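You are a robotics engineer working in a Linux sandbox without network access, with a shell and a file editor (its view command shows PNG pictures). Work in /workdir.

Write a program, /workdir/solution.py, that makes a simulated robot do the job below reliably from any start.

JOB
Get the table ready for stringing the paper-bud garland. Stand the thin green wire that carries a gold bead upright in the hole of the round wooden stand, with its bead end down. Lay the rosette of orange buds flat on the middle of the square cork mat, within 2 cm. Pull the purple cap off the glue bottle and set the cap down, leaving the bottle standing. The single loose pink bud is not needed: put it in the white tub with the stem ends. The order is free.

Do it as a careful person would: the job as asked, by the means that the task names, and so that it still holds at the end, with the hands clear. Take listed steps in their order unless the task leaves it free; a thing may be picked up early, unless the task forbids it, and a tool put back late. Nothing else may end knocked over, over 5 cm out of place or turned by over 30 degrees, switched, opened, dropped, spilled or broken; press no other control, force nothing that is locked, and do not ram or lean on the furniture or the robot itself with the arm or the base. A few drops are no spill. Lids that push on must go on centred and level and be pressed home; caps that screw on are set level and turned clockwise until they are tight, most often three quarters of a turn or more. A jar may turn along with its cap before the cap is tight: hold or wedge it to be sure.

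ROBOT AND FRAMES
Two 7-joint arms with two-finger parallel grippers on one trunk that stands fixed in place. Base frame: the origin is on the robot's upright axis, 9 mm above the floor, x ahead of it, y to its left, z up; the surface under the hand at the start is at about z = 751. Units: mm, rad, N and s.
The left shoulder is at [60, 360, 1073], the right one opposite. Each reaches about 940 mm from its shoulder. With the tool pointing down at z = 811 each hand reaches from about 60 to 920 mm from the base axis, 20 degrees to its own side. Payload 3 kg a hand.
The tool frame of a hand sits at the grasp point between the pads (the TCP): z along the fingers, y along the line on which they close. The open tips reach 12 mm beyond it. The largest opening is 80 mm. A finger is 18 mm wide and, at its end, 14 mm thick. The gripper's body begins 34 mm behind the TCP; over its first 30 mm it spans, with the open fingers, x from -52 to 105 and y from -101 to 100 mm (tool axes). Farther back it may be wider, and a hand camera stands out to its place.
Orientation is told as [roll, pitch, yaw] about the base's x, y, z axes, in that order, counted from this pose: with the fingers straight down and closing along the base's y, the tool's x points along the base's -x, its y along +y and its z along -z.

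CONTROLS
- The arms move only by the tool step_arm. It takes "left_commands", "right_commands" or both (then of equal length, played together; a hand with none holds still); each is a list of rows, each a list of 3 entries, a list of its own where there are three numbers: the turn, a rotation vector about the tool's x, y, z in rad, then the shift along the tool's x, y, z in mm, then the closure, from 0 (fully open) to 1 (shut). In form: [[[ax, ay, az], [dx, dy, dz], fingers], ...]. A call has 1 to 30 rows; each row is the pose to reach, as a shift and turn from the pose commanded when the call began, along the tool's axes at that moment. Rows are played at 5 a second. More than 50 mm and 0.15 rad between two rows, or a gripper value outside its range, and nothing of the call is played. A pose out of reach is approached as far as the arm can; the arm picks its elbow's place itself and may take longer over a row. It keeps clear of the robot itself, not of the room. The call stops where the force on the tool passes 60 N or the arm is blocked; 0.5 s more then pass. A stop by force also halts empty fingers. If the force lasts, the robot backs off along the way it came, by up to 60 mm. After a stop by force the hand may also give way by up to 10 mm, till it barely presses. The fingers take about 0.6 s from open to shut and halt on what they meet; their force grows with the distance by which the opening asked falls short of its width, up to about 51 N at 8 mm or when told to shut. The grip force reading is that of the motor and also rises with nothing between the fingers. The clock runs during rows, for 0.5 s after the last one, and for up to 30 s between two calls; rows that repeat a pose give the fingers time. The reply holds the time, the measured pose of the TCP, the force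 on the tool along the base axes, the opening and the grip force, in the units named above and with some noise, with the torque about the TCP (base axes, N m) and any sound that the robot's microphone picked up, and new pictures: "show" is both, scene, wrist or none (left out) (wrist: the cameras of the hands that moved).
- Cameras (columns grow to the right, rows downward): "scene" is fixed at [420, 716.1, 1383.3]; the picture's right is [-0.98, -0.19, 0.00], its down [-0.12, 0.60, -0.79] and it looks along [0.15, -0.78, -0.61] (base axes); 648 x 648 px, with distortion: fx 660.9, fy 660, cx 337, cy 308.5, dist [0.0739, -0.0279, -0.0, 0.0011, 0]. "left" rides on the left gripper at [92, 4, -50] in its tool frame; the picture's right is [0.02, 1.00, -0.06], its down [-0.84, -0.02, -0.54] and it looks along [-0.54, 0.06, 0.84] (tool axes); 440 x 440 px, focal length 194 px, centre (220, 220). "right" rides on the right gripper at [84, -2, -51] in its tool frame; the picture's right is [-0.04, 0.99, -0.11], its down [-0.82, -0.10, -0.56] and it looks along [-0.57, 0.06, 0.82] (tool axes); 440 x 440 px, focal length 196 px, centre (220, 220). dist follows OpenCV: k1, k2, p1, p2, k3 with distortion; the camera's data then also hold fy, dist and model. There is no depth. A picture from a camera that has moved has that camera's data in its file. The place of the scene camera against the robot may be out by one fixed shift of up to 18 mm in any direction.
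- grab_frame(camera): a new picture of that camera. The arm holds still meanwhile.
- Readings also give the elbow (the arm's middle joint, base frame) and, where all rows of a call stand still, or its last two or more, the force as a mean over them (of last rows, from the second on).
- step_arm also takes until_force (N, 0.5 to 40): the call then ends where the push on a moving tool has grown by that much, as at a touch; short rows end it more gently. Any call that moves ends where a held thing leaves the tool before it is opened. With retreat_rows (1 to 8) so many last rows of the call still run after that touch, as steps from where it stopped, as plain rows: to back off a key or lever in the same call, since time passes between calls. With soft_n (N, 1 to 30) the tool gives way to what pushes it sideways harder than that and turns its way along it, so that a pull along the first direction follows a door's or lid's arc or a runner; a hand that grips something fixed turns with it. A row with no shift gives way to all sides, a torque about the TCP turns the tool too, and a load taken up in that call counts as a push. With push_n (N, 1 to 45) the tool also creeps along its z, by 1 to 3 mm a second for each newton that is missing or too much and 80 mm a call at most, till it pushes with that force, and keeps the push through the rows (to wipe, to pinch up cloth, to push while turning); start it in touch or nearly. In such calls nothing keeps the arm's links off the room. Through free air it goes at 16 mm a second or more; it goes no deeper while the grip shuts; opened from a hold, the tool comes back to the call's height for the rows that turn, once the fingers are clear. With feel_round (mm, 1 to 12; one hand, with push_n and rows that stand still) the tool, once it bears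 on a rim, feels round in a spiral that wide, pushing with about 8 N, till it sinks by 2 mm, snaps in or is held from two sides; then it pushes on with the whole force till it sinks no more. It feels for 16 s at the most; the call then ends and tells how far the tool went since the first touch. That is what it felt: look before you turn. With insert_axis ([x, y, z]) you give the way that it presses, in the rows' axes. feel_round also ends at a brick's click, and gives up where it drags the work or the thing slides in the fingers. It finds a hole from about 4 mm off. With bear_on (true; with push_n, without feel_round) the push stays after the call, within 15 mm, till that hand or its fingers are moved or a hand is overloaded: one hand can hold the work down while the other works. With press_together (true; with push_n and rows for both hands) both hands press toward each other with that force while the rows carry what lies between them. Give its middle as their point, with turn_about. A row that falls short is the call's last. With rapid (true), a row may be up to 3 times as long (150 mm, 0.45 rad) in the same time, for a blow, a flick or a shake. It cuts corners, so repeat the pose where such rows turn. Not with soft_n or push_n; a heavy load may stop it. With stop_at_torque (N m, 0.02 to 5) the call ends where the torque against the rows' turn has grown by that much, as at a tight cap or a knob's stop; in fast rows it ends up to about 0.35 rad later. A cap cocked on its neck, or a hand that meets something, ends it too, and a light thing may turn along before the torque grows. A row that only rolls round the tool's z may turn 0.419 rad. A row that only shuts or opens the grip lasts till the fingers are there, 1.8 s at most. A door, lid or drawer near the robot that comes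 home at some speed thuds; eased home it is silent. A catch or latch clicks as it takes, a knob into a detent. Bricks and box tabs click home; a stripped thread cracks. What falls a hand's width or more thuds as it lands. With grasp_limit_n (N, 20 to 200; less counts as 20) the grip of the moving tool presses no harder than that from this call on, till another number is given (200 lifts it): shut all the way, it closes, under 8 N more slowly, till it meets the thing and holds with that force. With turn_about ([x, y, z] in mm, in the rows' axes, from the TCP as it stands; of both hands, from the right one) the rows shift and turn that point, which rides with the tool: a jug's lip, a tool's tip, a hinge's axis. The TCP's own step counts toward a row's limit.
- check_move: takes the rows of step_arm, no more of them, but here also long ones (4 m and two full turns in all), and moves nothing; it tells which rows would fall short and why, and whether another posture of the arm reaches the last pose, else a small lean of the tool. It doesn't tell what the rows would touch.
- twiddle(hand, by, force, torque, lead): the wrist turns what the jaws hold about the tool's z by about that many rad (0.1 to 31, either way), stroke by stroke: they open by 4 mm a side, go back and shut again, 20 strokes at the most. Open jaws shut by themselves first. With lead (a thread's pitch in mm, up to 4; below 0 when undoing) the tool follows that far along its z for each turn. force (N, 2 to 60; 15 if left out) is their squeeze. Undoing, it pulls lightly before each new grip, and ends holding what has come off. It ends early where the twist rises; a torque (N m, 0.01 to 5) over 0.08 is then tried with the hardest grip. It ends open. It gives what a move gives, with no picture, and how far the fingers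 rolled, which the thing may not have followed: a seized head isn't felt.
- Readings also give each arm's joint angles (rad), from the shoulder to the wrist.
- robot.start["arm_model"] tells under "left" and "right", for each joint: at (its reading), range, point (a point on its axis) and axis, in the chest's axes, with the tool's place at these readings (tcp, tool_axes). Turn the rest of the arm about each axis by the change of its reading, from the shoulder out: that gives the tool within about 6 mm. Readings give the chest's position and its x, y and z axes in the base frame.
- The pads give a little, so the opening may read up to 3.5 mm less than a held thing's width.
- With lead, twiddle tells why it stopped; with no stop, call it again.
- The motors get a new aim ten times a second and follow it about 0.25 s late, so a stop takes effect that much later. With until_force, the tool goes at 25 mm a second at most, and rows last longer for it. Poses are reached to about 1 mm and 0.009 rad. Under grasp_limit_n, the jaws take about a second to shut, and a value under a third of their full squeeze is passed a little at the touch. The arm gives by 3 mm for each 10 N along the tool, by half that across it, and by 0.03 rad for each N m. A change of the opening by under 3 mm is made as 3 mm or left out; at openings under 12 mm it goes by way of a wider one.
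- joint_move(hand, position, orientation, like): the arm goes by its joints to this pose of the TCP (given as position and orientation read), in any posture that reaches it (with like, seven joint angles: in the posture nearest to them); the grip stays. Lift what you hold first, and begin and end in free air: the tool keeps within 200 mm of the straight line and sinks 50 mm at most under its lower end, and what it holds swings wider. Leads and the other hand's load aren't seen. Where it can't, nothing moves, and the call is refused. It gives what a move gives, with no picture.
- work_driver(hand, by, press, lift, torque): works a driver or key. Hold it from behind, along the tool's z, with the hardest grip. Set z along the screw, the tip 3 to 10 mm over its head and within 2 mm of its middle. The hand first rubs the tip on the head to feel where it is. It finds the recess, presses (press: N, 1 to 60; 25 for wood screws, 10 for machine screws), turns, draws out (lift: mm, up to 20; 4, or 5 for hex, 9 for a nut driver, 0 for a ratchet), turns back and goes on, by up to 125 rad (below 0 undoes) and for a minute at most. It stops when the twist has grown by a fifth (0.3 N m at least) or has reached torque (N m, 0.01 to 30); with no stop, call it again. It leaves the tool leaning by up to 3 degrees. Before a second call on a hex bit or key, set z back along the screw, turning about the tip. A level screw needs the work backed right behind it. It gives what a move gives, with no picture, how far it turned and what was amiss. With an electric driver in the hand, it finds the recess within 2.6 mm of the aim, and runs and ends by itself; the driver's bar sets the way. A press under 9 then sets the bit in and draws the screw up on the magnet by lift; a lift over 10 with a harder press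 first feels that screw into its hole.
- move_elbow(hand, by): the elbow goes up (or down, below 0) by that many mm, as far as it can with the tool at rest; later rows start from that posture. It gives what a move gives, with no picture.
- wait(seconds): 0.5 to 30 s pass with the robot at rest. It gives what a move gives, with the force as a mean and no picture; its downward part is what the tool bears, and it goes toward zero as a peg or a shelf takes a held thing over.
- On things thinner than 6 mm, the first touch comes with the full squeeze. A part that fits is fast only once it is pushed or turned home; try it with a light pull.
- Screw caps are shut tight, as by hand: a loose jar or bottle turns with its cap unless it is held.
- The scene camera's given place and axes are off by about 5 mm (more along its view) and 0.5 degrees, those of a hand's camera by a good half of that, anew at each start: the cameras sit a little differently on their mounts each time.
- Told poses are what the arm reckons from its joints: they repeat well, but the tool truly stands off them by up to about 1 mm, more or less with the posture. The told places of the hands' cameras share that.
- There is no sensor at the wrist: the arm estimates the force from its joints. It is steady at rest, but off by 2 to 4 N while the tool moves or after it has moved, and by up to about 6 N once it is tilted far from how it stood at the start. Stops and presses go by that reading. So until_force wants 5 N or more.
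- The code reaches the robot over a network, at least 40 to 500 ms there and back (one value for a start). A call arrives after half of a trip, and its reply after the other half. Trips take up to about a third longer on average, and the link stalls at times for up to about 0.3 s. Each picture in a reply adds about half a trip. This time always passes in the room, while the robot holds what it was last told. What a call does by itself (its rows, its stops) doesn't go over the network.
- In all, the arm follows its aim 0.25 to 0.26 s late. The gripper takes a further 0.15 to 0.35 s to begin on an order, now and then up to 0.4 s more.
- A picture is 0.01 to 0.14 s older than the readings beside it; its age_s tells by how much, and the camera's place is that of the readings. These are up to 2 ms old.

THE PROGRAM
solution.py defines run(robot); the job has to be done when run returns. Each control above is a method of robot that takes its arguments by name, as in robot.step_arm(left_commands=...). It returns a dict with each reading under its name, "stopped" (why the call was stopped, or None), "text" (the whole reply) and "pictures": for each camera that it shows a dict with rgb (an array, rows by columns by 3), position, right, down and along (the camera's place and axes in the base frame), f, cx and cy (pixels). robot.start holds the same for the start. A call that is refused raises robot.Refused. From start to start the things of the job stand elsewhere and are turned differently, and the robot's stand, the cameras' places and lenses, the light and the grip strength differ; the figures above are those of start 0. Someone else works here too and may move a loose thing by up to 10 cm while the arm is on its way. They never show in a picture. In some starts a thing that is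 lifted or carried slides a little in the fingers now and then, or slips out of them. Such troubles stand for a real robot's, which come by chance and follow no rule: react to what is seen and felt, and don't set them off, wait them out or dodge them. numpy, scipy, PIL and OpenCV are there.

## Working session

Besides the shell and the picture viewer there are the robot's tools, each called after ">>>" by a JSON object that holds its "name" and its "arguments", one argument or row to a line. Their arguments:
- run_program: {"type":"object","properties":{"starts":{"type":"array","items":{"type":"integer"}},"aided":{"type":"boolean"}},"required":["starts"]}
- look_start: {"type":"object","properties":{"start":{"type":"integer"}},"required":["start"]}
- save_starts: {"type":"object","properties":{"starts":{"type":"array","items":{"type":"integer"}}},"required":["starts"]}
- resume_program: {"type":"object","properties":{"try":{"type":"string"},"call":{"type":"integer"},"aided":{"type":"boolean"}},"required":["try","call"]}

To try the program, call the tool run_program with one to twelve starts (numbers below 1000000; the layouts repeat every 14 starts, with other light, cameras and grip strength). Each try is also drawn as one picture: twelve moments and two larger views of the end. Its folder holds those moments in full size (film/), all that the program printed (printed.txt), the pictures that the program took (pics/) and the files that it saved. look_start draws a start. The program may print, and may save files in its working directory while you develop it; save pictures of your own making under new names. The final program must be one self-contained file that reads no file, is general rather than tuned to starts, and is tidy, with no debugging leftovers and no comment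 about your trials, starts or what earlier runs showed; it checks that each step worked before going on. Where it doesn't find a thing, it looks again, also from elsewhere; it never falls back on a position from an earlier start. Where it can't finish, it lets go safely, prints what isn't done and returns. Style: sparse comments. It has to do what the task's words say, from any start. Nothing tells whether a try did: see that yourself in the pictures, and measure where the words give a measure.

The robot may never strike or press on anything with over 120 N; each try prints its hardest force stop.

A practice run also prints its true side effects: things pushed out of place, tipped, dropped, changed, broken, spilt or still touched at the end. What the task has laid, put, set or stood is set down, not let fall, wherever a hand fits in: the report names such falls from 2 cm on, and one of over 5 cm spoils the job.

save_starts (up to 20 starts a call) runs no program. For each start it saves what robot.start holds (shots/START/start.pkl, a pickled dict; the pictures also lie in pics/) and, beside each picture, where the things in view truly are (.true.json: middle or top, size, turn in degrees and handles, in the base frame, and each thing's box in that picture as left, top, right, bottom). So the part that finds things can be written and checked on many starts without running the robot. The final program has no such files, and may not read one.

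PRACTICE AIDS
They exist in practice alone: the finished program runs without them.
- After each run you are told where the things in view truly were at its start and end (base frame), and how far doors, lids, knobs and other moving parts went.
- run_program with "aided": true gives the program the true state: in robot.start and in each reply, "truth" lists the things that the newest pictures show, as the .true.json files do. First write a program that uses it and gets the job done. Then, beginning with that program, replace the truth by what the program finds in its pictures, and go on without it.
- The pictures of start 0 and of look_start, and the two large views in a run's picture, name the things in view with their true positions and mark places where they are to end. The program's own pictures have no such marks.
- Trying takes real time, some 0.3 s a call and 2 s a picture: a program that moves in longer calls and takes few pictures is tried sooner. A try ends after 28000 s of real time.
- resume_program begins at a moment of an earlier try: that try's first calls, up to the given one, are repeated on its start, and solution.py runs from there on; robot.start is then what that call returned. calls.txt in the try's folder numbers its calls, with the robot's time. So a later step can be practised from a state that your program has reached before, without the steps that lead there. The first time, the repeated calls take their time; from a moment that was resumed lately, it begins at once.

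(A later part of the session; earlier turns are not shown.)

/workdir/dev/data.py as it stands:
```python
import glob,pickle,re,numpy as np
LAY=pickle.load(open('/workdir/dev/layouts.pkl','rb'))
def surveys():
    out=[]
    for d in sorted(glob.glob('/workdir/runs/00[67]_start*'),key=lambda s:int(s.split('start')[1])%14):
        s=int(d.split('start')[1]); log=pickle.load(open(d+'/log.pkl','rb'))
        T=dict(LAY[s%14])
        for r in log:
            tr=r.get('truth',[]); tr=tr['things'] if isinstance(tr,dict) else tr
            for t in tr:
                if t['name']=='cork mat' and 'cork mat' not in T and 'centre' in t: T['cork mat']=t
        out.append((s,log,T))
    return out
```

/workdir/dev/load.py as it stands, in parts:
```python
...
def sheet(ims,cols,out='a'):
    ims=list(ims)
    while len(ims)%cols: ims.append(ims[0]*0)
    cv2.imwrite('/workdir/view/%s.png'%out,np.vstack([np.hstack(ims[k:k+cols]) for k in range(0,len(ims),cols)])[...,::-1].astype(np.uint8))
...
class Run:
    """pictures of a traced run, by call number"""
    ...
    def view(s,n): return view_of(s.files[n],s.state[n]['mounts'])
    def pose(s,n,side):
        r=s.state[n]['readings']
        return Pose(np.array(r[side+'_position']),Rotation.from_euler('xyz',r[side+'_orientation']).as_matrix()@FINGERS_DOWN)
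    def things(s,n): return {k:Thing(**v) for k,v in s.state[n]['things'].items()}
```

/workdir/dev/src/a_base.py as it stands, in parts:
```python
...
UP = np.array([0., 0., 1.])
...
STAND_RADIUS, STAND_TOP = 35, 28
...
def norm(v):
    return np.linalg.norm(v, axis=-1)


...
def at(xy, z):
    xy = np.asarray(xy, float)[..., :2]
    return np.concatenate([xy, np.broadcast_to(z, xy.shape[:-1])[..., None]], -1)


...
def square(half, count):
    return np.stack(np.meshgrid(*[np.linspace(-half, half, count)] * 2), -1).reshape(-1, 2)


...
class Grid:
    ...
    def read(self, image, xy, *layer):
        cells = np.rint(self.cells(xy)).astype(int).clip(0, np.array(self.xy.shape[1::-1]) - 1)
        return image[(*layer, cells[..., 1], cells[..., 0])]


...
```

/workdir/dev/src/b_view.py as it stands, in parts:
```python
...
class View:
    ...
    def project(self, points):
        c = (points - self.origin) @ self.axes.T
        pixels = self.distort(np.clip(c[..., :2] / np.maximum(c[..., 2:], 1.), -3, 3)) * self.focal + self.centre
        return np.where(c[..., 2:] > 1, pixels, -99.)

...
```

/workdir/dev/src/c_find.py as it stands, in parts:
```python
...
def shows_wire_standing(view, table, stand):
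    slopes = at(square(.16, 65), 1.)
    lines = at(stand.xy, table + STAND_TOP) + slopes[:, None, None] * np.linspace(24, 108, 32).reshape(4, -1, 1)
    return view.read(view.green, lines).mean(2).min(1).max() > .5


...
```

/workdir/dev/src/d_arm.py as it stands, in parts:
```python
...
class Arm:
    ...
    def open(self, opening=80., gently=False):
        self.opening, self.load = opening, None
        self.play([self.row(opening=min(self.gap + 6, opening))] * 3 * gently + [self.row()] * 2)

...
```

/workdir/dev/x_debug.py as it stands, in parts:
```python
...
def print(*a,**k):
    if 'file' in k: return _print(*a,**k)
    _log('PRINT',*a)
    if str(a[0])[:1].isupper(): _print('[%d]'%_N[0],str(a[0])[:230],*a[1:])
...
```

```bash
cd /workdir && cat dev/src/f_scene.py && sed -n 1,300p dev/src/g_job.py
```

```text
# ---------------------------------------------------------------- keeping track of the table

# Where the left hand looks from: x, y, height over the table, yaw, lean. The right hand mirrors it.
NEAR, FAR = (520, 190, 270, 0, -20), (720, 170, 350, 0, -5)
OUTWARD, INWARD = (600, 210, 250, 70, -15), (600, 180, 250, -85, -10)
CLOSE_IN, OUTER, FAR_INWARD = (400, 170, 230, 0, -20), (560, 400, 260, 0, -10), (740, 170, 340, -50, -5)
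PARKED = (400, 430, 320, 0, 0)


class Scene:
    """The height of the table and the places of the things, as the hands' cameras show them."""

    def __init__(self, link, arms):
        self.link, self.arms = link, arms
        self.table, self.felt = ROUGH_TABLE_HEIGHT, False
        self.mounts = {arm.side: np.zeros(6) for arm in arms}
        self.marks, self.things, self.ground = [], {}, None
        self.seen, self.placed = set(), set()
        self.sought = ['mat', 'tub', 'stand', 'bottle', 'rosette', 'bud', 'wire']

    def station(self, arm, x, y, height, yaw, lean):
        return tool((x, y * arm.outward, self.table + height), yaw * arm.outward, lean)

    def look(self, arm):
        picture = self.link.robot.grab_frame(camera=arm.side)['pictures'][arm.side]
        return View(picture, arm.side, self.mounts[arm.side])

    def go_both(self, station):
        goals = {arm: self.station(arm, *station) for arm in self.arms}
        count = max(len(arm.line(goal, 45)) for arm, goal in goals.items())
        rows = {arm: arm.line(goal, 45, count) for arm, goal in goals.items()}
        stopped = self.link.play({arm: r + r[-1:] for arm, r in rows.items()})
        if stopped:
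            raise Trouble(f'the hands {stopped}')

    def survey(self, stations):
        """Looks over the whole table with both hands and leaves them parked."""
        views = []
        for station in stations:
            self.go_both(station)
            views += [self.look(arm) for arm in self.arms]
        self.go_both(PARKED)
        if not self.marks:
            self.marks = [(s.kind, s.view, s.view.project(at(s.xy, self.table + KINDS[kind].middle)))
                          for kind in self.sought if KINDS[kind].middle
                          for s in self.sightings(kind, views) if s.score > .75]
            self.calibrate()
            for view in views:
                view.remount(self.mounts[view.side])
        self.seen = {kind for kind in self.sought if self.locate(kind, views)}
        self.ground = Ground(views, self.table, [self.things[kind] for kind in self.seen])

    def calibrate(self):
        """Finds how the cameras sit on their brackets and the height of the table, from the things seen by both."""
        kinds = sorted({kind for kind, _, _ in self.marks})
        places = [np.median([view.on_plane(pixel, self.table + KINDS[k].middle)
                             for k, view, pixel in self.marks if k == kind], 0) for kind in kinds]

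        def misfit(guess):
            mounts, table = dict(zip(self.mounts, guess[:12].reshape(2, 6) * MOUNT_SPREAD)), guess[12]
            places = dict(zip(kinds, guess[13:].reshape(-1, 2)))
            for view in {view for _, view, _ in self.marks}:
                view.remount(mounts[view.side])
            errors = [view.project(at(places[kind], table + KINDS[kind].middle)) - pixel
                      for kind, view, pixel in self.marks]
            return np.r_[np.ravel(errors) / .4, guess[:12], (table - self.table) / (.2 if self.felt else 30)]

        best = least_squares(misfit, np.r_[np.zeros(12), self.table, np.ravel(places)], loss='soft_l1', f_scale=1.5).x
        self.mounts = dict(zip(self.mounts, best[:12].reshape(2, 6) * MOUNT_SPREAD))
        if not self.felt:
            self.table = best[12]

    def note_touch(self, height):
        if not self.felt or abs(height - self.table) < 3:
            first, self.table, self.felt = not self.felt, height, True
            if first:
                self.calibrate()

    def sightings(self, kind, views, within=np.inf):
        """The sightings, one from each picture, of the place that the pictures support best."""
        centre = self.things[kind].xy if kind in self.things else np.zeros(2)
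        found = [replace(s, view=view) for view in views for s in KINDS[kind].finder(view, self.table, self.things)
                 if s.score > .3 and norm(s.xy - centre) < within]
        found.sort(key=lambda s: s.score)
        groups = [list({s.view: s for s in found if norm(s.xy - lead.xy) < 25}.values())
                  for lead in found if lead.score > .45]
        return max(groups, key=lambda group: sum(s.score ** 3 for s in group), default=[])

    def is_at(self, kind, xy):
        return kind in self.things and norm(self.things[kind].xy - xy) < 25

    def locate(self, kind, views, within=np.inf):
        group = self.sightings(kind, views, within)
        strayed = group and kind in self.placed and not self.is_at(kind, group[0].xy)
        if not group or len(views) > 1 and sum(s.score for s in group) < (1.5 if strayed else .75):
            return None
        weights = [s.score ** 3 / s.view.pixel_size(at(s.xy, self.table)) ** 2 for s in group]
        best = group[np.argmax(weights)]
        self.things[kind] = replace(best, xy=np.average([s.xy for s in group], 0, weights))
        return self.things[kind]

    def check(self, kind, arm):
        """Finds the thing anew from where the hand is, and notices if the bottle has been moved."""
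        view = self.look(arm)
        if kind != 'bottle' and 'bottle' in self.things:
            for bottle in self.sightings('bottle', [view], 150):
                if bottle.score > .6 and norm(bottle.xy - self.things['bottle'].xy) > 12:
                    self.things['bottle'] = bottle
        return self.locate(kind, [view], 150)

    def obstacles(self, *ignored):
        things = [thing for thing in self.things.values() if thing.kind not in ignored]
        if 'wire' in self.placed:
            things.append(replace(self.things['stand'], kind='standing wire'))
        return Obstacles(self.ground, self.table, things)

    def free_spots(self, obstacles, radius, step=5):
        """Places on the cloth with that much room round them, and how much they have."""
        room = obstacles.room[::step, ::step]
        return GRID.xy[::step, ::step][room > radius], room[room > radius]


# ---------------------------------------------------------------- the job

HOVER, CARRY, FINGERTIP = 150, 62, 12
MOST_ROUNDS, MOST_TRIES = 24, 4
GENTLE_GRIP, FIRM_GRIP, FULL_GRIP = 20, 30, 200
# The wire is held by its bead; in the tool's axes these are the bead's place and the way to the tip.
WIRE_LEAN, MOST_WIRE_TILT, THREAD_DEPTH, THREAD_REACH = 25, 10, 13, 932
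PROBES = np.vstack([(0, 0), *circles(1.2, 6), *circles(2.4, 12)])
THREAD_LEAN = 90 + np.degrees(WIRE_SLOPE) - WIRE_LEAN
BEAD_SEAT, WIRE_WAY = np.array([3., 0., 8.3]), turn('y', -THREAD_LEAN)[:, 2]
FINGER_CORNER = np.array([9., 0., FINGERTIP])
COLLAR_HOLD, BODY_HOLD, CAP_HOLD, PULL = 90, 62, 121.5, 32


@dataclass
class Grasp:
    """How a thing is taken: the opening before, the gap that shows it is held, and its extent in the hand."""
    opening: float
    gaps: tuple
    points: np.ndarray


GRASPS = {
    'bud': Grasp(30, (1.5, 12), box((-28, 28), (-5, 5), (5, 12))),
    'rosette': Grasp(76, (36, 58), box((-27, 27), (-27, 27), (4, 12))),
    'cap': Grasp(36, (5, 27), box((-14, 14), (-7, 7), (0, 19))),
    'wire': Grasp(32, (8, 15), BEAD_SEAT + np.outer(np.linspace(WIRE_STUB, WIRE_STUB - WIRE_LENGTH, 15), WIRE_WAY)),
    'bottle': Grasp(56, (16, 24), np.zeros((0, 3))),
}


@dataclass
class Load:
    """What a hand holds, and where it can be set down if things go wrong."""
    kind: str
    points: np.ndarray
    refuge: Pose
    joints: np.ndarray


def tracked(pose, before, after):
    """The pose, shifted and turned as the thing's estimate was."""
    period = KINDS[before.kind].symmetry
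    angle = (after.yaw - before.yaw + period / 2) % period - period / 2 if period else 0.
    return pose.turned(turn('z', angle), at(before.xy, 0.)).moved(at(after.xy - before.xy, after.base - before.base))


def bead_pose(point, yaw, lean):
    pose = tool(point, yaw, lean)
    return pose.moved(-pose.axes @ BEAD_SEAT)


def upright(point, yaw):
    """The pose, leaning toward the yaw, in which the held wire stands with its tip on that point."""
    return bead_pose(point + WIRE_STUB * UP, yaw + 180, -THREAD_LEAN)


class Job:
    def __init__(self, robot):
        self.link = Link(robot)
        self.arms = [Arm(self.link, side) for side in ('left', 'right')]
        self.scene = Scene(self.link, self.arms)
        self.things, self.placed = self.scene.things, self.scene.placed
        self.failures = Counter()
        self.bottle_home = None

    @property
    def table(self):
        return self.scene.table

    def other(self, arm):
        return self.arms[1 - self.arms.index(arm)]

    # Getting about

    def travel(self, arm, joints, floor=HOVER + 20, ignored=()):
        tips = finger_points(arm.gap)
        if arm.load:
            tips = np.vstack([tips, arm.load.points])
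        path = way_round(arm, joints, self.scene.obstacles(*ignored), tips, self.other(arm), floor)
        if path is None:
            raise Trouble(f'there is no clear way for the {arm.side} hand')
        arm.follow(path, 28 if arm.load else 42)

    def park(self, arm):
        goal = self.scene.station(arm, *PARKED)
        if norm(arm.pose.position - goal.position) > 40 or norm(arm.pose.rotation_to(goal)) > .2:
            arm.opening = 80.
            self.travel(arm, arm.chain.solve(goal, HOME_JOINTS), HOVER + 50)

    def survey(self, *stations):
        if self.scene.ground:
            for arm in self.arms:
                self.park(arm)
        self.scene.survey(stations or (NEAR, FAR))
        for arm in self.arms:
            arm.parked_neighbour = cKDTree(self.other(arm).outline())

    def need(self, *kinds):
        for stations in ((OUTWARD, FAR, INWARD, NEAR), (CLOSE_IN, OUTER, FAR_INWARD, FAR, NEAR)):
            if not self.scene.seen.issuperset(kinds):
                self.survey(*stations)
        for kind in kinds:
            if kind not in self.scene.seen:
                raise Trouble(f'the {kind} is not to be seen')

    def confirm(self, kind, arm):
        """Looks at the thing from where the hand is, and if need be from higher up."""
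        thing = self.scene.check(kind, arm)
        if not thing:
            arm.move(arm.pose.raised(max(self.table + HOVER + 50 - arm.pose.position[2], 10)))
            thing = self.scene.check(kind, arm)
        if not thing:
            self.scene.seen.discard(kind)
            raise Trouble(f'the {kind} is not where it was')
        return thing

    def approach(self, kind, make_plan, looks, floor=HOVER + 20):
        """Goes through the first poses of a plan, looking at the thing; plans anew if it has been moved.

        Returns the plan and its route, corrected by what was seen last.
        """
        for _ in range(4):
            plan = make_plan()
            if not plan:
                raise Trouble(f'the {kind} is out of reach')
            arm, before, bottle = plan.arm, self.things[kind], self.things.get('bottle')
            if not self.other(arm).load:
                self.park(self.other(arm))
            if not arm.load:
                arm.opening = plan.legs[0].opening
            self.travel(arm, plan.starts[0], floor)
            route = plan.route
            for k in range(looks):
                arm.move(route[k])
                after = self.confirm(kind, arm)
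                route = [tracked(pose, before, after) for pose in plan.route]
                if (norm(after.xy - before.xy) > 12 or norm(route[0].rotation_to(plan.route[0])) > .25
                        or kind != 'bottle' and self.things.get('bottle') is not bottle):
                    if k:
                        arm.move(plan.route[0])
                    break
            else:
                if norm(arm.pose.position - route[looks - 1].position) > 16:
                    arm.move(route[looks - 1])
                return plan, route
        raise Trouble(f'the {kind} does not stay put')

    def touch_down(self, arm, pose, above, below):
        """Goes down to the pose by feel. Returns how far over it the hand met something, or None."""
        arm.move(pose.raised(above), 15)
        height = None
        while arm.feel(UP * (pose.position[2] - below - arm.pose.position[2])):
            earlier, height = height, arm.pose.position[2] - pose.position[2]
            if height < 2.5 or earlier is not None and earlier - height < 1.5:
                return height
        return None

    def withdraw(self, arm):
        arm.move(arm.pose.backed(45), 20)
        if arm.pose.position[2] < self.table + HOVER - 10:
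            arm.move(arm.pose.raised(self.table + HOVER - arm.pose.position[2]))

    def set_down(self, arm, pose, play=(-6, 14)):
        """Lowers the load until it bears, lets go and withdraws."""
        kind = arm.load.kind
        height = self.touch_down(arm, pose, 20, 8)
        if height is None or not play[0] < height < play[1]:
            raise Trouble(f'the {kind} did not come down where it should')
        if kind in ('bud', 'rosette'):
            arm.nudge(1.3 * UP)
        arm.open(min(arm.gap + 18, 80), gently=True)
        self.withdraw(arm)

    # Taking small things from the table

    def grasp_plan(self, arm, kind, *ignored):
        thing = self.things[kind]
        turns = {'rosette': range(0, 360, 45), 'wire': [0]}.get(kind, (0, -25, 25, 180, 155, 205))
        costs = [8 * (angle % 45 > 0) for angle in turns]
        poses = [tool(at(thing.xy, self.table + thing.base + FINGERTIP), thing.yaw + angle) for angle in turns]
        routes = [[pose.raised(by) for by in (HOVER - FINGERTIP, CARRY - FINGERTIP, 20, 0)] for pose in poses]
        if kind == 'wire':
            routes[0][-1] = bead_pose(at(thing.xy, self.table + BEAD_RADIUS), thing.yaw, WIRE_LEAN)
        within = ['tub'] * (thing.base == TUB_FLOOR) + ['mat'] * (thing.base == MAT_TOP)
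        return choose(costs, Leg(arm, routes, self.scene.obstacles(kind, *within, *ignored), GRASPS[kind].opening))

    def pick(self, kind, arm):
        _, route = self.approach(kind, lambda: self.grasp_plan(arm, kind), 2 if kind == 'wire' else 3)
        slack = 3 if self.scene.felt else 9
        height = self.touch_down(arm, route[-1], slack + 6, slack + 2)
        if height is None or height > slack + 1.5:
            raise Trouble(f'the fingers did not get down beside the {kind}')
        if kind != 'wire':
            arm.nudge(.7 * UP)
        if kind == 'rosette':
            arm.pinch(2 * ROSETTE_RADIUS - 4.5 - min(self.failures[kind], 2))
        else:
            arm.shut(GENTLE_GRIP, 5 if kind == 'wire' else 0)
        low, high = GRASPS[kind].gaps
        if not low < arm.gap < high:
            raise Trouble(f'the fingers did not shut on the {kind}')
        if kind == 'wire':
            arm.shut(FULL_GRIP)
        thing = self.things.pop(kind)
        self.placed.discard(kind)
        arm.load = Load(kind, GRASPS[kind].points, arm.pose, arm.joints)
        arm.move(arm.pose.raised(self.table + CARRY - arm.pose.position[2]), 12)
        if not self.holds(arm):
            raise Slip(f'the {kind} did not come up with the fingers')
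        if not thing.base:
            self.scene.note_touch(self.table + height)
        return thing

    def holds(self, arm):
        """Whether the load is still in the fingers; the gap can't tell that of the soft rosette."""
        kind, pose = arm.load.kind, arm.pose
        if kind == 'rosette':
            view = self.scene.look(arm)
            return view.read(view.green, pose.place(lathe(((9, 8), (12, 8), (15, 8))))).mean() > .1
        low, high = GRASPS[kind].gaps
        return low < arm.gap < high

    def able_arm(self, kind, *planners):
        """The arm that can best carry out all these plans for the thing; the bottle is moved if it is in the way."""
        def best(*ignored):
            choices = ([planner(arm, kind, *ignored) for planner in planners] for arm in self.arms)
            return min(filter(all, choices), key=lambda plans: sum(plan.cost for plan in plans), default=None)

        found = best()
        if not found and 'bottle' in self.things and (unhindered := best('bottle')):
            self.move_bottle_aside(unhindered)
            found = best()
        if not found:
            raise Trouble(f'no hand can bring the {kind} to its place')
        return found[0].arm

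    # The bud and the rosette

    def laying_plan(self, arm, target, *ignored):
        height = self.table + FINGERTIP + {'tub': TUB_FLOOR, 'mat': MAT_TOP}[target]
        thing = self.things[target]
        poses = [tool(at(thing.xy, height), thing.yaw + yaw) for yaw in range(0, 360, 30)]
        routes = [[pose.raised(self.table + CARRY - height), pose] for pose in poses]
        return choose([0] * len(routes), Leg(arm, routes, self.scene.obstacles(target, *ignored), 50))

    def transfer(self, kind, target):
        self.need(kind, target)
        arm = self.able_arm(kind, self.grasp_plan, lambda arm, *ignored: self.laying_plan(arm, target, *ignored))
        thing = self.pick(kind, arm)
        _, route = self.approach(target, lambda: self.laying_plan(arm, target), 1, CARRY)
        self.set_down(arm, route[-1])
        self.things[kind] = replace(thing, xy=self.things[target].xy)
        self.confirm(kind, arm)
        self.placed.add(kind)

    def bud_is_away(self):
        return 'bud' in self.placed and self.things['tub'].covers(self.things['bud'].xy, np.subtract(TUB_SIZE, 10))

    def rosette_is_laid(self):
        return 'rosette' in self.placed and norm(self.things['rosette'].xy - self.things['mat'].xy) < 11

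    # Moving the bottle

    def bottle_spots(self, obstacles):
        """Free places for the bottle, with a cost for getting it there."""
        start = self.things['bottle'].xy
        spots, room = self.scene.free_spots(obstacles, BOTTLE_RADIUS + 22)
        near = norm(spots - start) < 480
        spots, room = spots[near], room[near]
        hurdles = np.array([obstacles.highest(start, spot, BOTTLE_RADIUS) for spot in spots])
        costs = norm(spots - start) / 12 + hurdles / 2 + 12 * ramp(room, 75, 40)
        return spots[hurdles <= CLUTTER_HEIGHT], costs[hurdles <= CLUTTER_HEIGHT]

    def carrying_plan(self, goal):
        start, obstacles = self.things['bottle'].xy, self.scene.obstacles('bottle')
        lift, costs, routes = obstacles.highest(start, goal, BOTTLE_RADIUS) + 12, [], []
        for yaw, lean in product(range(-180, 180, 30), (0, 20)):
            pose = tool(at(start, 0.), yaw, lean)
            pose = pose.raised(self.table + COLLAR_HOLD - pose.place(finger_points(0))[:, 2].min())
            way = [pose.moved(at(share * (goal - start), lift)) for share in np.linspace(0, 1, 4)]
            routes.append([pose.raised(95), pose.raised(50), pose, *way, way[-1].raised(-lift)])
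            costs.append(lean / 4)
        return cheapest(choose(costs, Leg(arm, routes, obstacles, GRASPS['bottle'].opening)) for arm in self.arms)

    def carry_bottle(self, goal):
        """Takes the bottle by its collar and carries it upright and unturned, just clear of what lies between."""
        plan, route = self.approach('bottle', lambda: self.carrying_plan(goal), 2, HOVER + 50)
        arm, pose, bottle = plan.arm, route[2], self.things['bottle']
        if self.bottle_home is None:
            self.bottle_home = bottle.xy
        arm.move(pose, 8, until_force=8)
        low, high = GRASPS['bottle'].gaps
        if arm.shut(FIRM_GRIP) > high:
            arm.open(GRASPS['bottle'].opening, gently=True)
            pose = pose.raised(3.5)
            arm.move(pose)
            arm.shut(FIRM_GRIP)
```

```bash
cd /workdir && sed -n 300,600p dev/src/g_job.py; cat dev/x_debug.py dev/load.py dev/mkres.py dev/x_thr.py dev/tr.sh dev/pics.py dev/ed.py dev/offline.py
```

```text
            arm.shut(FIRM_GRIP)
        if not low < arm.gap < high:
            raise Trouble('the fingers did not shut on the collar of the bottle')
        arm.load = Load('bottle', GRASPS['bottle'].points, pose, arm.joints)
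        lift, there = route[3].position[2] - route[2].position[2], pose.moved(at(goal - bottle.xy, 0.))
        arm.move(pose.raised(lift), 6)
        arm.move(there.raised(lift), 16)
        height = self.touch_down(arm, there, min(lift, 20), 6)
        if height is None or height > 14:
            raise Trouble('the bottle did not come down where it should')
        arm.open(GRASPS['bottle'].opening, gently=True)
        self.things['bottle'] = replace(bottle, xy=goal)
        arm.move(there.raised(95), 20)
        if norm(self.confirm('bottle', arm).xy - goal) < 4:
            self.things['bottle'].xy = goal

    def move_bottle_aside(self, plans):
        self.need('bottle')
        points = np.vstack([stack(plan.route).place(HAND_POINTS).reshape(-1, 3) for plan in plans]
                           + [plan.arm.chain.link_points(plan.starts[0][None])[0] for plan in plans])
        points = points[points[:, 2] < self.table + BOTTLE_TOP + 60]
        spots, costs = self.bottle_spots(self.scene.obstacles('bottle'))
        distances = cKDTree(points[:, :2]).query(spots)[0]
        costs = np.where(distances > 70, costs + 20 * ramp(distances, 130, 70), np.inf)
        for k in np.argsort(costs)[:6]:
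            if np.isfinite(costs[k]) and self.carrying_plan(spots[k]):
                return self.carry_bottle(spots[k])
        raise Trouble('there is no room to move the bottle aside')

    def bottle_is_home(self):
        return self.bottle_home is None or norm(self.things['bottle'].xy - self.bottle_home) < 20

    def return_bottle(self):
        self.need('bottle')
        spots, _ = self.scene.free_spots(self.scene.obstacles('bottle'), BOTTLE_RADIUS + 4, 1)
        if not len(spots) or norm(spots - self.bottle_home).min() > 42:
            raise Trouble('the place of the bottle is taken')
        self.bottle_home = spots[norm(spots - self.bottle_home).argmin()]
        self.carry_bottle(self.bottle_home)

    # The cap

    def uncapping_plan(self, spots, costs):
        """One hand holds the bottle from its own side, the other pulls the cap up from across."""
        obstacles, plans = self.scene.obstacles('bottle'), []
        for holder in self.arms:
            options = list(product(range(len(spots)), (-85, -70, -100, -55, -115, -40)))
            holds, pulls = [], []
            for k, yaw in options:
                hold = tool(at(spots[k], self.table + BODY_HOLD), yaw * holder.outward, 85, 180).backed(2)
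                pull = tool(at(spots[k], self.table + CAP_HOLD), yaw * holder.outward + 180, 25)
                holds.append([hold.backed(60).raised(110), hold.backed(60), hold])
                pulls.append([pull.backed(40).raised(30), pull, pull.raised(PULL)])
            plans.append(choose([costs[k] + abs(yaw + 85) / 10 for k, yaw in options], Leg(holder, holds, obstacles, 80),
                                Leg(self.other(holder), pulls, obstacles, GRASPS['cap'].opening)))
        return cheapest(plans)

    def cap_rest_plan(self, arm, depth, lean):
        """Where to set down a cap whose lowest part is that far under the TCP."""
        obstacles, bottle = self.scene.obstacles(), self.things['bottle'].xy
        spots, room = self.scene.free_spots(obstacles, 36)
        home = bottle if self.bottle_home is None else self.bottle_home
        off_way = cKDTree(np.linspace(bottle, home, 30)).query(spots)[0]
        costs = norm(spots - arm.pose.position[:2]) / 15 + 20 * ramp(room, 80, 36) + 60 * ramp(off_way, 90, 45)
        costs += 100 * ramp(cKDTree(self.other(arm).outline()[:, :2]).query(spots)[0], 190, 110)
        options = list(product(np.argsort(costs)[:16], range(-180, 180, 45)))
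        poses = [tool(at(spots[k], self.table + depth), yaw, lean) for k, yaw in options]
        routes = [[pose.raised(42), pose] for pose in poses]
        plan = choose([costs[k] for k, _ in options], Leg(arm, routes, obstacles, 30))
        if not plan:
            raise Trouble('there is no room to set the cap down')
        return plan

    def rest_cap(self, arm, plan):
        self.travel(arm, plan.starts[0], CARRY)
        self.set_down(arm, plan.route[-1], (-8, 20))
        self.things['cap'] = Thing('cap', plan.route[-1].position[:2])
        self.placed.add('cap')
        self.scene.check('cap', arm)

    def cap_is_on(self, arm):
        view = self.scene.look(arm)
        axis = at(self.things['bottle'].xy, self.table) + np.outer(np.arange(112, 122), UP)
        return view.read(view.purple, axis[:, None] + at(circles(1.5, 4)[0], 0.)).mean() > .5

    def uncap(self):
        if 'cap' in self.scene.seen:
            arm = self.able_arm('cap', self.grasp_plan)
            self.pick('cap', arm)
            return self.rest_cap(arm, self.cap_rest_plan(arm, FINGERTIP, 0))
        self.need('bottle')

        def in_place():
            return self.uncapping_plan([self.things['bottle'].xy], [0])

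        plan = in_place()
        if not plan:
            spots, costs = self.bottle_spots(self.scene.obstacles('bottle'))
            costs += norm(spots - (540, -40)) / 10
            order = np.argsort(costs)[:150]
            plan = self.uncapping_plan(spots[order], costs[order])
            if not plan:
                raise Trouble('there is no room to hold the bottle')
            self.carry_bottle(plan.legs[1].routes[plan.option][1].position[:2])
        plan, route = self.approach('bottle', in_place, 2, HOVER + 50)
        holder, puller = plan.arm, self.other(plan.arm)
        if self.bottle_home is None:
            self.bottle_home = self.things['bottle'].xy
        holder.move(route[-1], 10, until_force=10)
        if not 30 < holder.shut(FULL_GRIP) < 44:
            raise Trouble('the fingers did not shut on the bottle')
        across = holder.pose.axes[:2, 1]
        centre = self.things['bottle'].xy
        self.things['bottle'] = replace(self.things['bottle'],
                                        xy=centre + across * (across @ (holder.pose.position[:2] - centre)))
        self.pull_cap(holder, puller, plan)
        holder.feel(-8 * UP)
        holder.open(gently=True)
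        self.withdraw(holder)

    def pull_cap(self, holder, puller, plan):
        hover, grip, _ = plan.legs[1].routes[plan.option]
        shift = at(self.things['bottle'].xy - grip.position[:2], 0.)
        puller.opening = GRASPS['cap'].opening
        self.travel(puller, plan.starts[1], HOVER + 50)
        puller.move(hover.moved(shift))
        puller.move(grip.moved(shift), 8, until_force=10)
        if not 5 < puller.shut(FULL_GRIP) < 15:
            raise Trouble('the fingers did not shut on the cap')
        depth = CAP_HOLD - CAP_PROFILE[0][1]
        rest = self.cap_rest_plan(puller, depth, 25)
        if 'cap' not in self.scene.sought:
            self.scene.sought.append('cap')
        puller.nudge(PULL * UP, 2)
        if puller.gap < 5 or self.cap_is_on(holder):
            raise Trouble('the cap did not come off')
        puller.load = Load('cap', GRASPS['cap'].points, rest.route[-1], rest.starts[0])
        self.rest_cap(puller, rest)

    # The wire

    def threading_plan(self, arm, *ignored):
        stand, costs, routes = self.things['stand'], [], []
        radial = bearing(stand.xy - arm.chain.shoulder[:2])
        for swing in range(-120, 121, 8):
            pose = upright(at(stand.xy, self.table + STAND_TOP), radial + swing)
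            routes.append([pose.moved(turn('z', radial + swing) @ shift)
                           for shift in ((-50, 20, 50), (-24, 10, 12), (0, 0, 0), (0, 0, -THREAD_DEPTH))])
            costs.append(abs(swing) / 20)
        return choose(costs, Leg(arm, routes, self.scene.obstacles('stand', *ignored), GRASPS['wire'].opening))

    def overreach(self, arm):
        return norm(at(self.things['stand'].xy, self.table + STAND_TOP) - arm.chain.shoulder) - THREAD_REACH

    def drawing_plan(self, arm, *ignored):
        """The fingertips take the stand as near to its middle as they get."""
        stand, costs, routes = self.things['stand'], [], []
        radial = bearing(stand.xy - arm.chain.shoulder[:2])
        back = at(-heading(radial), 0.)
        for swing, lean, short in product(range(-20, 21, 5), (35, 39.5, 44, 48, 52), range(-3, 22, 3)):
            pose = tool(at(stand.xy - short * heading(radial + swing), self.table + STAND_TOP - 4),
                        radial + swing, lean, 180)
            pose = pose.moved(-pose.axes @ FINGER_CORNER)
            routes.append([pose.moved(40 * back).raised(60), pose.backed(30), pose,
                           pose.moved(max(self.overreach(arm) + 6, 15) * back)])
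            costs.append(2 * short + abs(swing) / 10)
        return choose(costs, Leg(arm, routes, self.scene.obstacles(*ignored), 80, least_bend=.62))

    def draw_stand_nearer(self):
        arm = self.able_arm('stand', self.drawing_plan)
        _, (hover, near, grip, drawn) = self.approach('stand', lambda: self.drawing_plan(arm, 'stand'), 1)
        arm.move(near, 15)
        arm.move(grip, 5, until_force=10)
        ahead = unit(at(grip.axes[:, 2], 0.))
        short = (at(self.things['stand'].xy, 0.) - arm.pose.place(FINGER_CORNER[None])[0]) @ ahead + 2
        if short > 0:
            arm.nudge(min(short, 9) * ahead, 3)
        if not 54 < arm.shut(GENTLE_GRIP, 50) < 76:
            raise Trouble('the fingers did not shut on the stand')
        arm.nudge(drawn.position - grip.position + UP, 3)
        arm.open(gently=True)
        arm.move(hover.moved(drawn.position - grip.position), 20)
        self.confirm('stand', arm)

    def stand_wire(self):
        self.need('wire', 'stand')
        if min(map(self.overreach, self.arms)) > 0:
            return self.draw_stand_nearer()
        arm = self.able_arm('wire', self.grasp_plan, self.threading_plan)
        self.pick('wire', arm)
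        _, route = self.approach('stand', lambda: self.threading_plan(arm), 1, CARRY)
        self.thread(arm, route[1], route[2])
        arm.nudge(1.3 * UP)
        arm.open(GRASPS['wire'].opening, gently=True)
        arm.move(arm.pose.backed(45), 10)
        if not shows_wire_standing(self.scene.look(arm), self.table, self.things['stand']):
            raise Trouble('the wire does not stand')
        self.placed.add('wire')
        self.withdraw(arm)

    def wire_stands(self):
        return 'wire' in self.placed and 'wire' not in self.scene.seen

    def wire_tip(self, arm, view):
        pose = arm.pose
        found = self.holds(arm) and find_held_wire(view, pose.position + pose.axes @ BEAD_SEAT, pose.axes @ WIRE_WAY)
        if not found or found[1] @ -UP < np.cos(np.radians(MOST_WIRE_TILT)):
            raise Slip('the wire has slipped in the fingers')
        return found[0]

    def thread(self, arm, beside, pose):
        """Sets the tip over the hole by eye, and probes round that place until it sinks in."""
        for offset in PROBES:
            arm.move(beside, 15)
            view = self.scene.look(arm)
            tip, hole = self.wire_tip(arm, view), find_hole(view, self.table, self.things['stand'])
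            if hole is None:
                raise Trouble('the hole is not to be seen')
            self.things['stand'].xy = hole
            arm.settle(arm.pose.moved(at(hole + offset - tip[:2], 0.)))
            arm.feel(UP * (pose.position[2] - THREAD_DEPTH - 4 - arm.pose.position[2]))
            depth = pose.position[2] - arm.pose.position[2]
            if depth > 7:
                self.wire_tip(arm, self.scene.look(arm))
                return
            arm.nudge(max(depth + 10, 6) * UP)
        raise Trouble('the wire does not find the hole')

    # The whole

    def let_go(self, arm, slipped):
        """Sets down what the hand still holds, and brings it clear."""
        load = arm.load
        if load and (not slipped or self.holds(arm)):
            if load.kind == 'bottle':
                arm.move(load.refuge.raised(max(arm.pose.position[2] - load.refuge.position[2], 12)), 16)
            else:
                arm.move(arm.pose.raised(25), 12)
                self.travel(arm, arm.chain.solve(load.refuge.raised(45), load.joints), CARRY)
            self.touch_down(arm, load.refuge, 12 if load.kind == 'bottle' else 25, 10)
            if load.kind == 'cap':
                self.placed.add('cap')
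        if load or arm.pose.position[2] < self.table + HOVER + 20:
            arm.open(min(arm.gap + 30, 80), gently=True)
            self.withdraw(arm)

    def recover(self, trouble):
        for arm in sorted(self.arms, key=lambda arm: (not arm.load, -arm.pose.position[2])):
            for _ in range(3):
                try:
                    self.let_go(arm, isinstance(trouble, Slip))
                    break
                except Trouble as more:
                    trouble = more

    def do(self):
        steps = {'bud': ('put the pink bud in the tub', self.bud_is_away, lambda: self.transfer('bud', 'tub')),
                 'rosette': ('lay the rosette on the mat', self.rosette_is_laid, lambda: self.transfer('rosette', 'mat')),
                 'cap': ('take the cap off the bottle', lambda: 'cap' in self.placed, self.uncap),
                 'wire': ('stand the wire in its hole', self.wire_stands, self.stand_wire),
                 'bottle': ('put the bottle back', self.bottle_is_home, self.return_bottle)}
        for _ in range(MOST_ROUNDS):
            kind, name = 'table', 'look over the table'
            try:
                self.survey(*(() if self.scene.ground else (NEAR, OUTWARD, FAR, INWARD)))
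                kind = next((k for k, (_, done, _) in steps.items() if self.failures[k] < MOST_TRIES and not done()), None)
                if not kind:
                    break
                name, _, step = steps[kind]
                step()
            except Trouble as trouble:
                print(f'Could not {name}: {trouble}.')
                self.failures[kind] += 1
                self.recover(trouble)
                if self.failures['table'] >= MOST_TRIES:
                    break
        undone = [name for name, done, _ in steps.values() if not done()]
        print('Not done: ' + '; '.join(undone) + '.' if undone else 'The table is ready.')


def run(robot):
    Job(robot).do()
import time as _time, pickle as _pickle, traceback as _tb
np.set_printoptions(precision=1, suppress=True, linewidth=200)
_LOG=open('trace.txt','w',buffering=1); _N=[0]; _T0=_time.time(); _JOB=[]; _PICS={}
def _log(*a): print('[%3d %5.0f]'%(_N[0],_time.time()-_T0),*a,file=_LOG)
_print=print
def print(*a,**k):
    if 'file' in k: return _print(*a,**k)
    _log('PRINT',*a)
    if str(a[0])[:1].isupper(): _print('[%d]'%_N[0],str(a[0])[:230],*a[1:])
_NAMES={'cork mat':'mat','white tub':'tub','wire stand':'stand','glue bottle':'bottle','dyed paper bud':'bud','garland wire':'wire','glue cap':'cap'}
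class _Robot:
    def __init__(s,r): s.r=r; s.start=r.start; s.Refused=r.Refused; s.truth={}
    def note(s,rep):
        T=rep.get('truth') or []; T=T['things'] if isinstance(T,dict) else T
        for t in T:
            if t['name'] in _NAMES and 'centre' in t and 'size' in t:
                k=_NAMES[t['name']]; v=(t['centre'],t['yaw'],t['tilt'])
                if s.truth.get(k)!=v:
                    held=''
                    for a in (_JOB[0].arms if _JOB else []):
                        if a.load and a.load.kind==k and a.side+'_position' in rep:
                            P=Pose(np.array(rep[a.side+'_position']),Rotation.from_euler('xyz',rep[a.side+'_orientation']).as_matrix()@FINGERS_DOWN)
                            held='inhand %s'%P.local(np.array(v[0]))
                    _log('   truth',k,*v,held); s.truth[k]=v
    def __getattr__(s,name):
        def call(**k):
            _N[0]+=1; rep=getattr(s.r,name)(**k)
            if name=='step_arm':
                for h in('left','right'):
                    if h+'_commands' in k:
                        heard=[l for l in rep['text'].splitlines() if 'heard' in l]
                        _log(h[0],len(k[h+'_commands']),{a:b for a,b in k.items() if 'commands' not in a} or '',np.array(rep[h+'_position']),'gap',rep[h+'_finger_gap'],rep[h+'_grasp_force'],'F',np.array(rep[h+'_contact_force']),'q',np.array(rep[h+'_joint angles']),'TOUCH' if 'as much as was' in (rep['stopped'] or '') else (rep['stopped'] or ''),*heard)
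            else:
                _log(name,k)
                if _JOB: 
                    j=_JOB[0]; _PICS[_N[0]]=dict(placed=set(j.placed),mounts=dict(j.scene.mounts),table=j.table,things={a:replace(b,view=None).__dict__ for a,b in j.things.items()},readings={a:b for a,b in j.link.readings.items() if a not in('pictures','truth','text')},truth=dict(s.truth))
            s.note(rep)
            if name!='step_arm' and _N[0] in _PICS: _PICS[_N[0]]['truth']=dict(s.truth)
            return rep
        return call
def _trace(cls,names,show=lambda r:''):
    for n in names:
        def wrap(f,n=n):
            def g(self,*a,**k):
                t=_time.time(); _a=[x.side if isinstance(x,Arm) else x for x in a if isinstance(x,(str,Arm))]
                if show is None: _log('>>',n,*_a)
                r=f(self,*a,**k)
                if show: _log('  <',n,*_a,show(r),'(%.1fs)'%(_time.time()-t))
                return r
            return g
        setattr(cls,n,wrap(getattr(cls,n)))
_trace(Job,['transfer','uncap','stand_wire','return_bottle','carry_bottle','recover','survey','pull_cap','move_bottle_aside','draw_stand_nearer'],None)
_trace(Job,[n for n in dir(Job) if n.endswith('_plan')],lambda p:p and (p.arm.side,round(float(p.cost),1),p.option,p.starts[0].round(1).tolist()))
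_trace(Job,['touch_down','holds'],lambda r:r if r is None else round(float(r),1))
_trace(Scene,['locate'],lambda t:t and (t.xy.round(1).tolist(),round(float(t.yaw),1),t.base,round(float(t.score),2)))
_GROUNDS={}; _gi=Ground.__init__
def _ground_init(self,*a):
    import zlib
    _gi(self,*a); _GROUNDS[_N[0]]=zlib.compress(_pickle.dumps(self.__dict__),1)
Ground.__init__=_ground_init
_fh=find_hole
def find_hole(*a):
    r=_fh(*a); _log('  < hole',r); return r
def run(robot):
    r=_Robot(robot); r.note(robot.start); j=Job(r); _JOB.append(j)
    try: j.do()
    finally:
        _log('table',j.table,j.scene.mounts); _pickle.dump(_PICS,open('state.pkl','wb')); _pickle.dump(_GROUNDS,open('ground.pkl','wb'))
import sys,glob,types; sys.path.insert(0,'/workdir/dev')
from data import *
def build():
    return ''.join(open(f).read() for f in sorted(glob.glob('/workdir/dev/src/*.py')))
_m=types.ModuleType('sol'); sys.modules['sol']=_m
exec(compile(build(),'/workdir/solution.py','exec'),_m.__dict__)
globals().update({k:v for k,v in _m.__dict__.items() if not k.startswith('__')})
sol=_m
import json,os
np.set_printoptions(precision=2,suppress=True,linewidth=170)
def picture(path):
    d=json.load(open(path[:-4]+'.json')); d['rgb']=cv2.imread(path)[...,::-1].copy(); return d
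def view_of(path,mounts=None):
    side='left' if 'left' in os.path.basename(path) else 'right'
    v=View(picture(path),side,np.zeros(6) if mounts is None else np.array(mounts[side])); v.name=os.path.basename(path)[:-4]; return v
def run_dir(tag): return sorted(glob.glob('/workdir/runs/'+tag))[0]
def views_of(tag,mounts=None):
    return [view_of(f,mounts) for f in sorted(glob.glob(run_dir(tag)+'/pics/*.png')) if 'scene' not in f and '/000_' not in f]
def crop(v,p,r,size=200):
    q=v.project(np.array(p,float)) if len(p)==3 else p
    return cv2.resize(cv2.getRectSubPix(v.rgb.astype(np.uint8),(2*r,2*r),(float(q[0]),float(q[1]))),(size,size),interpolation=cv2.INTER_CUBIC)
def sheet(ims,cols,out='a'):
    ims=list(ims)
    while len(ims)%cols: ims.append(ims[0]*0)
    cv2.imwrite('/workdir/view/%s.png'%out,np.vstack([np.hstack(ims[k:k+cols]) for k in range(0,len(ims),cols)])[...,::-1].astype(np.uint8))
import pickle as _pk
class Run:
    """pictures of a traced run, by call number"""
    def __init__(s,tag):
        s.dir=run_dir(tag); s.state=_pk.load(open(s.dir+'/state.pkl','rb'))
        files=sorted(f for f in glob.glob(s.dir+'/pics/*.png') if '/000_' not in f)
        s.files=dict(zip(sorted(s.state),files))
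    def view(s,n): return view_of(s.files[n],s.state[n]['mounts'])
    def pose(s,n,side):
        r=s.state[n]['readings']
        return Pose(np.array(r[side+'_position']),Rotation.from_euler('xyz',r[side+'_orientation']).as_matrix()@FINGERS_DOWN)
    def things(s,n): return {k:Thing(**v) for k,v in s.state[n]['things'].items()}
"""mkres.py TAG CALL TAIL: solution + debug + embedded state of that run + an experiment"""
import sys,base64,zlib,subprocess; sys.path.insert(0,'/workdir/dev')
from offline import *
tag,call,tail=sys.argv[1],int(sys.argv[2]),sys.argv[3]
R=Run(tag); st=R.state[max(n for n in R.state if n<=call)]
gf=R.dir+'/ground.pkl'
g=pickle.load(open(gf,'rb')) if os.path.exists(gf) else None
g=pickle.loads(zlib.decompress(g[max(n for n in g if n<=call)])) if g else G[int(tag.split('start')[1])%14][1]
model=pickle.load(open('/workdir/shots/%d/start.pkl'%(int(tag.split('start')[1])%14),'rb'))['arm_model']
blob=base64.b64encode(zlib.compress(pickle.dumps((st,g,model)))).decode()
subprocess.run(['python','/workdir/dev/mk.py','x_debug'])
open('/workdir/solution.py','a').write('''
def resumed(robot):
    import base64,zlib
    st,g,model=_pickle.loads(zlib.decompress(base64.b64decode(%r)))
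    for k,v in st['readings'].items(): robot.start.setdefault(k,v)
    robot.start.setdefault('arm_model',model)
    r=_Robot(robot); r.truth.update(st['truth']); r.note(robot.start); j=Job(r); _JOB.append(j); sc=j.scene
    sc.table,sc.felt,sc.mounts=st['table'],True,st['mounts']; sc.marks=[None]
    sc.things.update({k:Thing(**v) for k,v in st['things'].items()}); sc.seen=set(sc.things); sc.placed.update(st.get('placed',()))
    sc.ground=Ground.__new__(Ground); sc.ground.__dict__.update(g)
    for a in j.arms:
        o=j.other(a); P=sc.station(o,*PARKED); a.opening=a.gap
        a.parked_neighbour=cKDTree(np.vstack([P.place(HAND_POINTS),o.chain.link_points(o.chain.solve(P,HOME_JOINTS)[None])[0]]))
    return j,r
'''%blob+open('/workdir/dev/'+tail+'.py').read())
def run(robot):
    j,r=resumed(robot); arm=min(j.arms,key=lambda a:a.pose.position[2])
    def say(tag): _print(tag,arm.pose.position,'gap',arm.gap,'wire',r.truth['wire'],'inhand',arm.pose.local(np.array(r.truth['wire'][0])),'stand',r.truth['stand'][0])
    try:
        arm.shut(200); arm.load=Load('wire',GRASPS['wire'].points,arm.pose,arm.joints); j.things.pop('wire'); say('shut')
        arm.move(arm.pose.raised(48),12); say('up')
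        _,route=j.approach('stand',lambda:j.threading_plan(arm),1,CARRY); say('there')
        arm.move(route[1].raised(3),15); hole=find_hole(j.scene.look(arm),j.table,j.things['stand']); _print('hole',hole)
        for k in range(4):
            arm.feel(-14*UP); say('peck'); arm.nudge(5*UP)
        pose=route[2].moved(at(hole-j.things['stand'].xy,0.)); ahead=unit(at(pose.axes[:,2],0.)); side=pose.axes[:,1]
        for off in (2.5*side,2.5*ahead,-2.5*ahead):
            arm.move(pose.moved(off).raised(6),6); say('over')
            st=arm.link.play({arm:[arm.row()]*5},push_n=6,feel_round=4,insert_axis=[*map(float,-UP@arm.pose.axes)]); say('felt'); _print(st,[l for l in j.link.readings['text'].splitlines() if not l.startswith(('left_','right_','chest'))])
            arm.move(arm.pose.raised(pose.position[2]+8-arm.pose.position[2]),5); j.scene.look(arm)
            if r.truth['wire'][2]>12: break
    finally: _pickle.dump(_PICS,open('state.pkl','wb'))
#!/bin/bash
# tr.sh tag from to : part of a trace
awk -F'[][ ]+' -v a=$2 -v b=$3 '$2>=a && $2<=b' /workdir/runs/$1*/trace.txt | sed -E 's/np.int64\(([0-9]+)\)/\1/; s/ +/ /g; s/; the commanded pose is now the measured one//; s/\{.until_force.: /{uf /; s/\{.grasp_limit_n.: /{gl /; s/grab_frame \{.camera.: /pic /; s/^\[ ?([0-9]+) [0-9]+\]/\1/' | grep -v "^[0-9]* pic" | sed -E "s/ q \[[^]]*\]/${Q}/" | cut -c1-${4:-170}
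import sys; sys.path.insert(0,'/workdir/dev')
from load import *
R=Run(sys.argv[1]); ns=[int(a) for a in sys.argv[2:]] or list(R.files)[-6:]
print(ns)
sheet([R.view(n).rgb for n in ns],3)
def sub(p,*pairs):
    p='/workdir/dev/'+p; s=open(p).read()
    for a,b in pairs:
        assert s.count(a)==1,(p,a,s.count(a))
        s=s.replace(a,b)
    open(p,'w').write(s)
def between(p,a,b,new):
    p='/workdir/dev/'+p; s=open(p).read(); i=s.index(a); k=s.index(b,i) if b else len(s)
    open(p,'w').write(s[:i]+new+s[k:])
import sys; sys.path.insert(0,'/workdir/dev')
from load import *
import pickle,os
F={'cork mat':'mat','white tub':'tub','wire stand':'stand','glue bottle':'bottle','bud rosette':'rosette','dyed paper bud':'bud','garland wire':'wire'}
def things_of(T):
    out={}
    for n,k in F.items():
        t=T[n]; c=np.array(t['centre'][:2]); yaw=t['yaw']
        if k=='wire': yaw+=90; c=c+43*heading(yaw)
        if k=='bud': c=c-11*heading(yaw)
        out[k]=Thing(k,c,yaw)
    return out
def _grounds():
    f='/workdir/dev/grounds.pkl'
    if not os.path.exists(f):
        out={}
        for s,log,T in surveys():
            V=[View(p,c,np.zeros(6)) for r in log for c,p in r['pictures'].items() if c!='scene']
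            out[s%14]=(T,Ground(V,T['white tub']['foot_top_z'][0],things_of(T).values()).__dict__)
        pickle.dump(out,open(f,'wb'))
    return pickle.load(open(f,'rb'))
G=_grounds()
def job(lay):
    T,g=G[lay]
    class Rb: start=pickle.load(open('/workdir/shots/%d/start.pkl'%lay,'rb'))
    j=Job(Rb); sc=j.scene; sc.table=T['white tub']['foot_top_z'][0]; sc.ground=Ground.__new__(Ground); sc.ground.__dict__.update(g)
    sc.things.update(things_of(T))
    for a in j.arms:
        P=sc.station(a,*PARKED); Rb.start[a.side+'_joint angles']=a.chain.solve(P,HOME_JOINTS); Rb.start[a.side+'_position']=P.position
    Rb.start['left_orientation']=Rb.start['right_orientation']=[0,0,0]
    for a in j.arms: a.parked_neighbour=cKDTree(j.other(a).outline())
    return j
def show(p): return '   -  ' if not p else '%s%5.0f'%(p.arm.side[0],p.cost)
if __name__=='__main__':
    for lay in range(14):
        j=job(lay); out=[]
        for k in('bud','rosette'): out+=[k[:3]]+[show(j.grasp_plan(a,k)) for a in j.arms]
        out+=['mat']+[show(j.laying_plan(a,'mat','rosette')) for a in j.arms]
        j.things['rosette'].xy=j.things['mat'].xy
        out+=['wire']+[show(j.grasp_plan(a,'wire')) for a in j.arms]+['nb']+[show(j.grasp_plan(a,'wire','bottle')) for a in j.arms]
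        out+=['thr']+[show(j.threading_plan(a,'wire')) for a in j.arms]+['nb']+[show(j.threading_plan(a,'wire','bottle')) for a in j.arms]
        out+=['cap',show(j.uncapping_plan([j.things['bottle'].xy],[0]))]
        print('%2d'%lay,*out)
```

```bash
cd /workdir && cat > dev/ev_stand.py <<'E'
import sys,re; sys.path.insert(0,'/workdir/dev')
from load import *
ims=[]
for tag in sys.argv[1:]:
  for d in sorted(glob.glob('/workdir/runs/'+tag+'*')):
    if not os.path.exists(d+'/state.pkl'): continue
    R=Run(os.path.basename(d)); L=open(d+'/trace.txt').read().splitlines()
    ns=sorted(R.state)
    for n in ns:
        st=R.state[n]; 
        if 'stand' not in st['things'] or n not in R.files: continue
        v=R.view(n); P=R.pose(n,v.side); stand=R.things(n)['stand']
        gap=st['readings'][v.side+'_finger_gap']
        if P.axes[2,2]>-.6 and 25<gap<36 and norm(P.position[:2]-stand.xy)<70:
            pts=at(stand.xy,st['table']+28)+np.outer([0,24,50,80,108],UP)
            slopes = at(square(.16, 65), 1.)
            lines = at(stand.xy, st['table'] + STAND_TOP) + slopes[:, None, None] * np.linspace(24, 108, 32).reshape(4, -1, 1)
            g=v.read(v.green, lines).mean(2); 
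            print(os.path.basename(d),n,st['truth'].get('wire'),shows_wire_standing(v,st['table'],stand),v.project(pts)[:,1].round(),g[g.sum(1).argmax()])
            ims.append(cv2.resize(v.rgb,(330,330)))
sheet(ims[:12],4)
E
python dev/ev_stand.py 028 030
```

```text
028_start13 171 ([517.0, -205.0, 842.0], 63.0, 0) False [242. 229. 208. 168.  97.] [0.01 0.42 1.   0.98]
028_start2 192 ([890.0, -50.0, 841.0], 138.0, 0) False [255. 238. 212. 163.  76.] [0.   0.   0.64 0.98]
028_start9 157 ([605.0, -267.0, 835.0], 0.0, 0) False [253. 240. 219. 183. 123.] [0.09 0.19 0.98 1.  ]
030_start0 242 ([920.0, -28.0, 773.0], 143.0, 108) False [230. 211. 183. 130.  39.] [0.12 0.   0.   0.  ]
030_start1 145 ([857.0, 16.0, 839.0], 61.0, 0) False [254. 239. 215. 173. 100.] [0.   0.51 1.   1.  ]
030_start18 157 ([861.0, -17.0, 841.0], 47.0, 0) False [240. 224. 200. 153.  63.] [0.31 0.89 0.97 1.  ]
030_start3 128 ([853.0, -61.0, 788.0], 46.0, 106) False [229. 212. 187. 140.  59.] [0.09 0.08 0.95 0.37]
030_start6 146 ([687.0, -168.0, 829.0], -7.0, 0) False [229. 213. 188. 142.  58.] [0.27 0.83 1.   1.  ]
030_start7 212 ([793.0, -49.0, 840.0], 26.0, 0) False [255. 237. 211. 159.  62.] [0.34 0.98 0.99 1.  ]
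030_start8 134 ([893.0, 59.0, 840.0], 46.0, 0) False [238. 224. 204. 166. 100.] [0.35 1.   0.99 1.  ]
```

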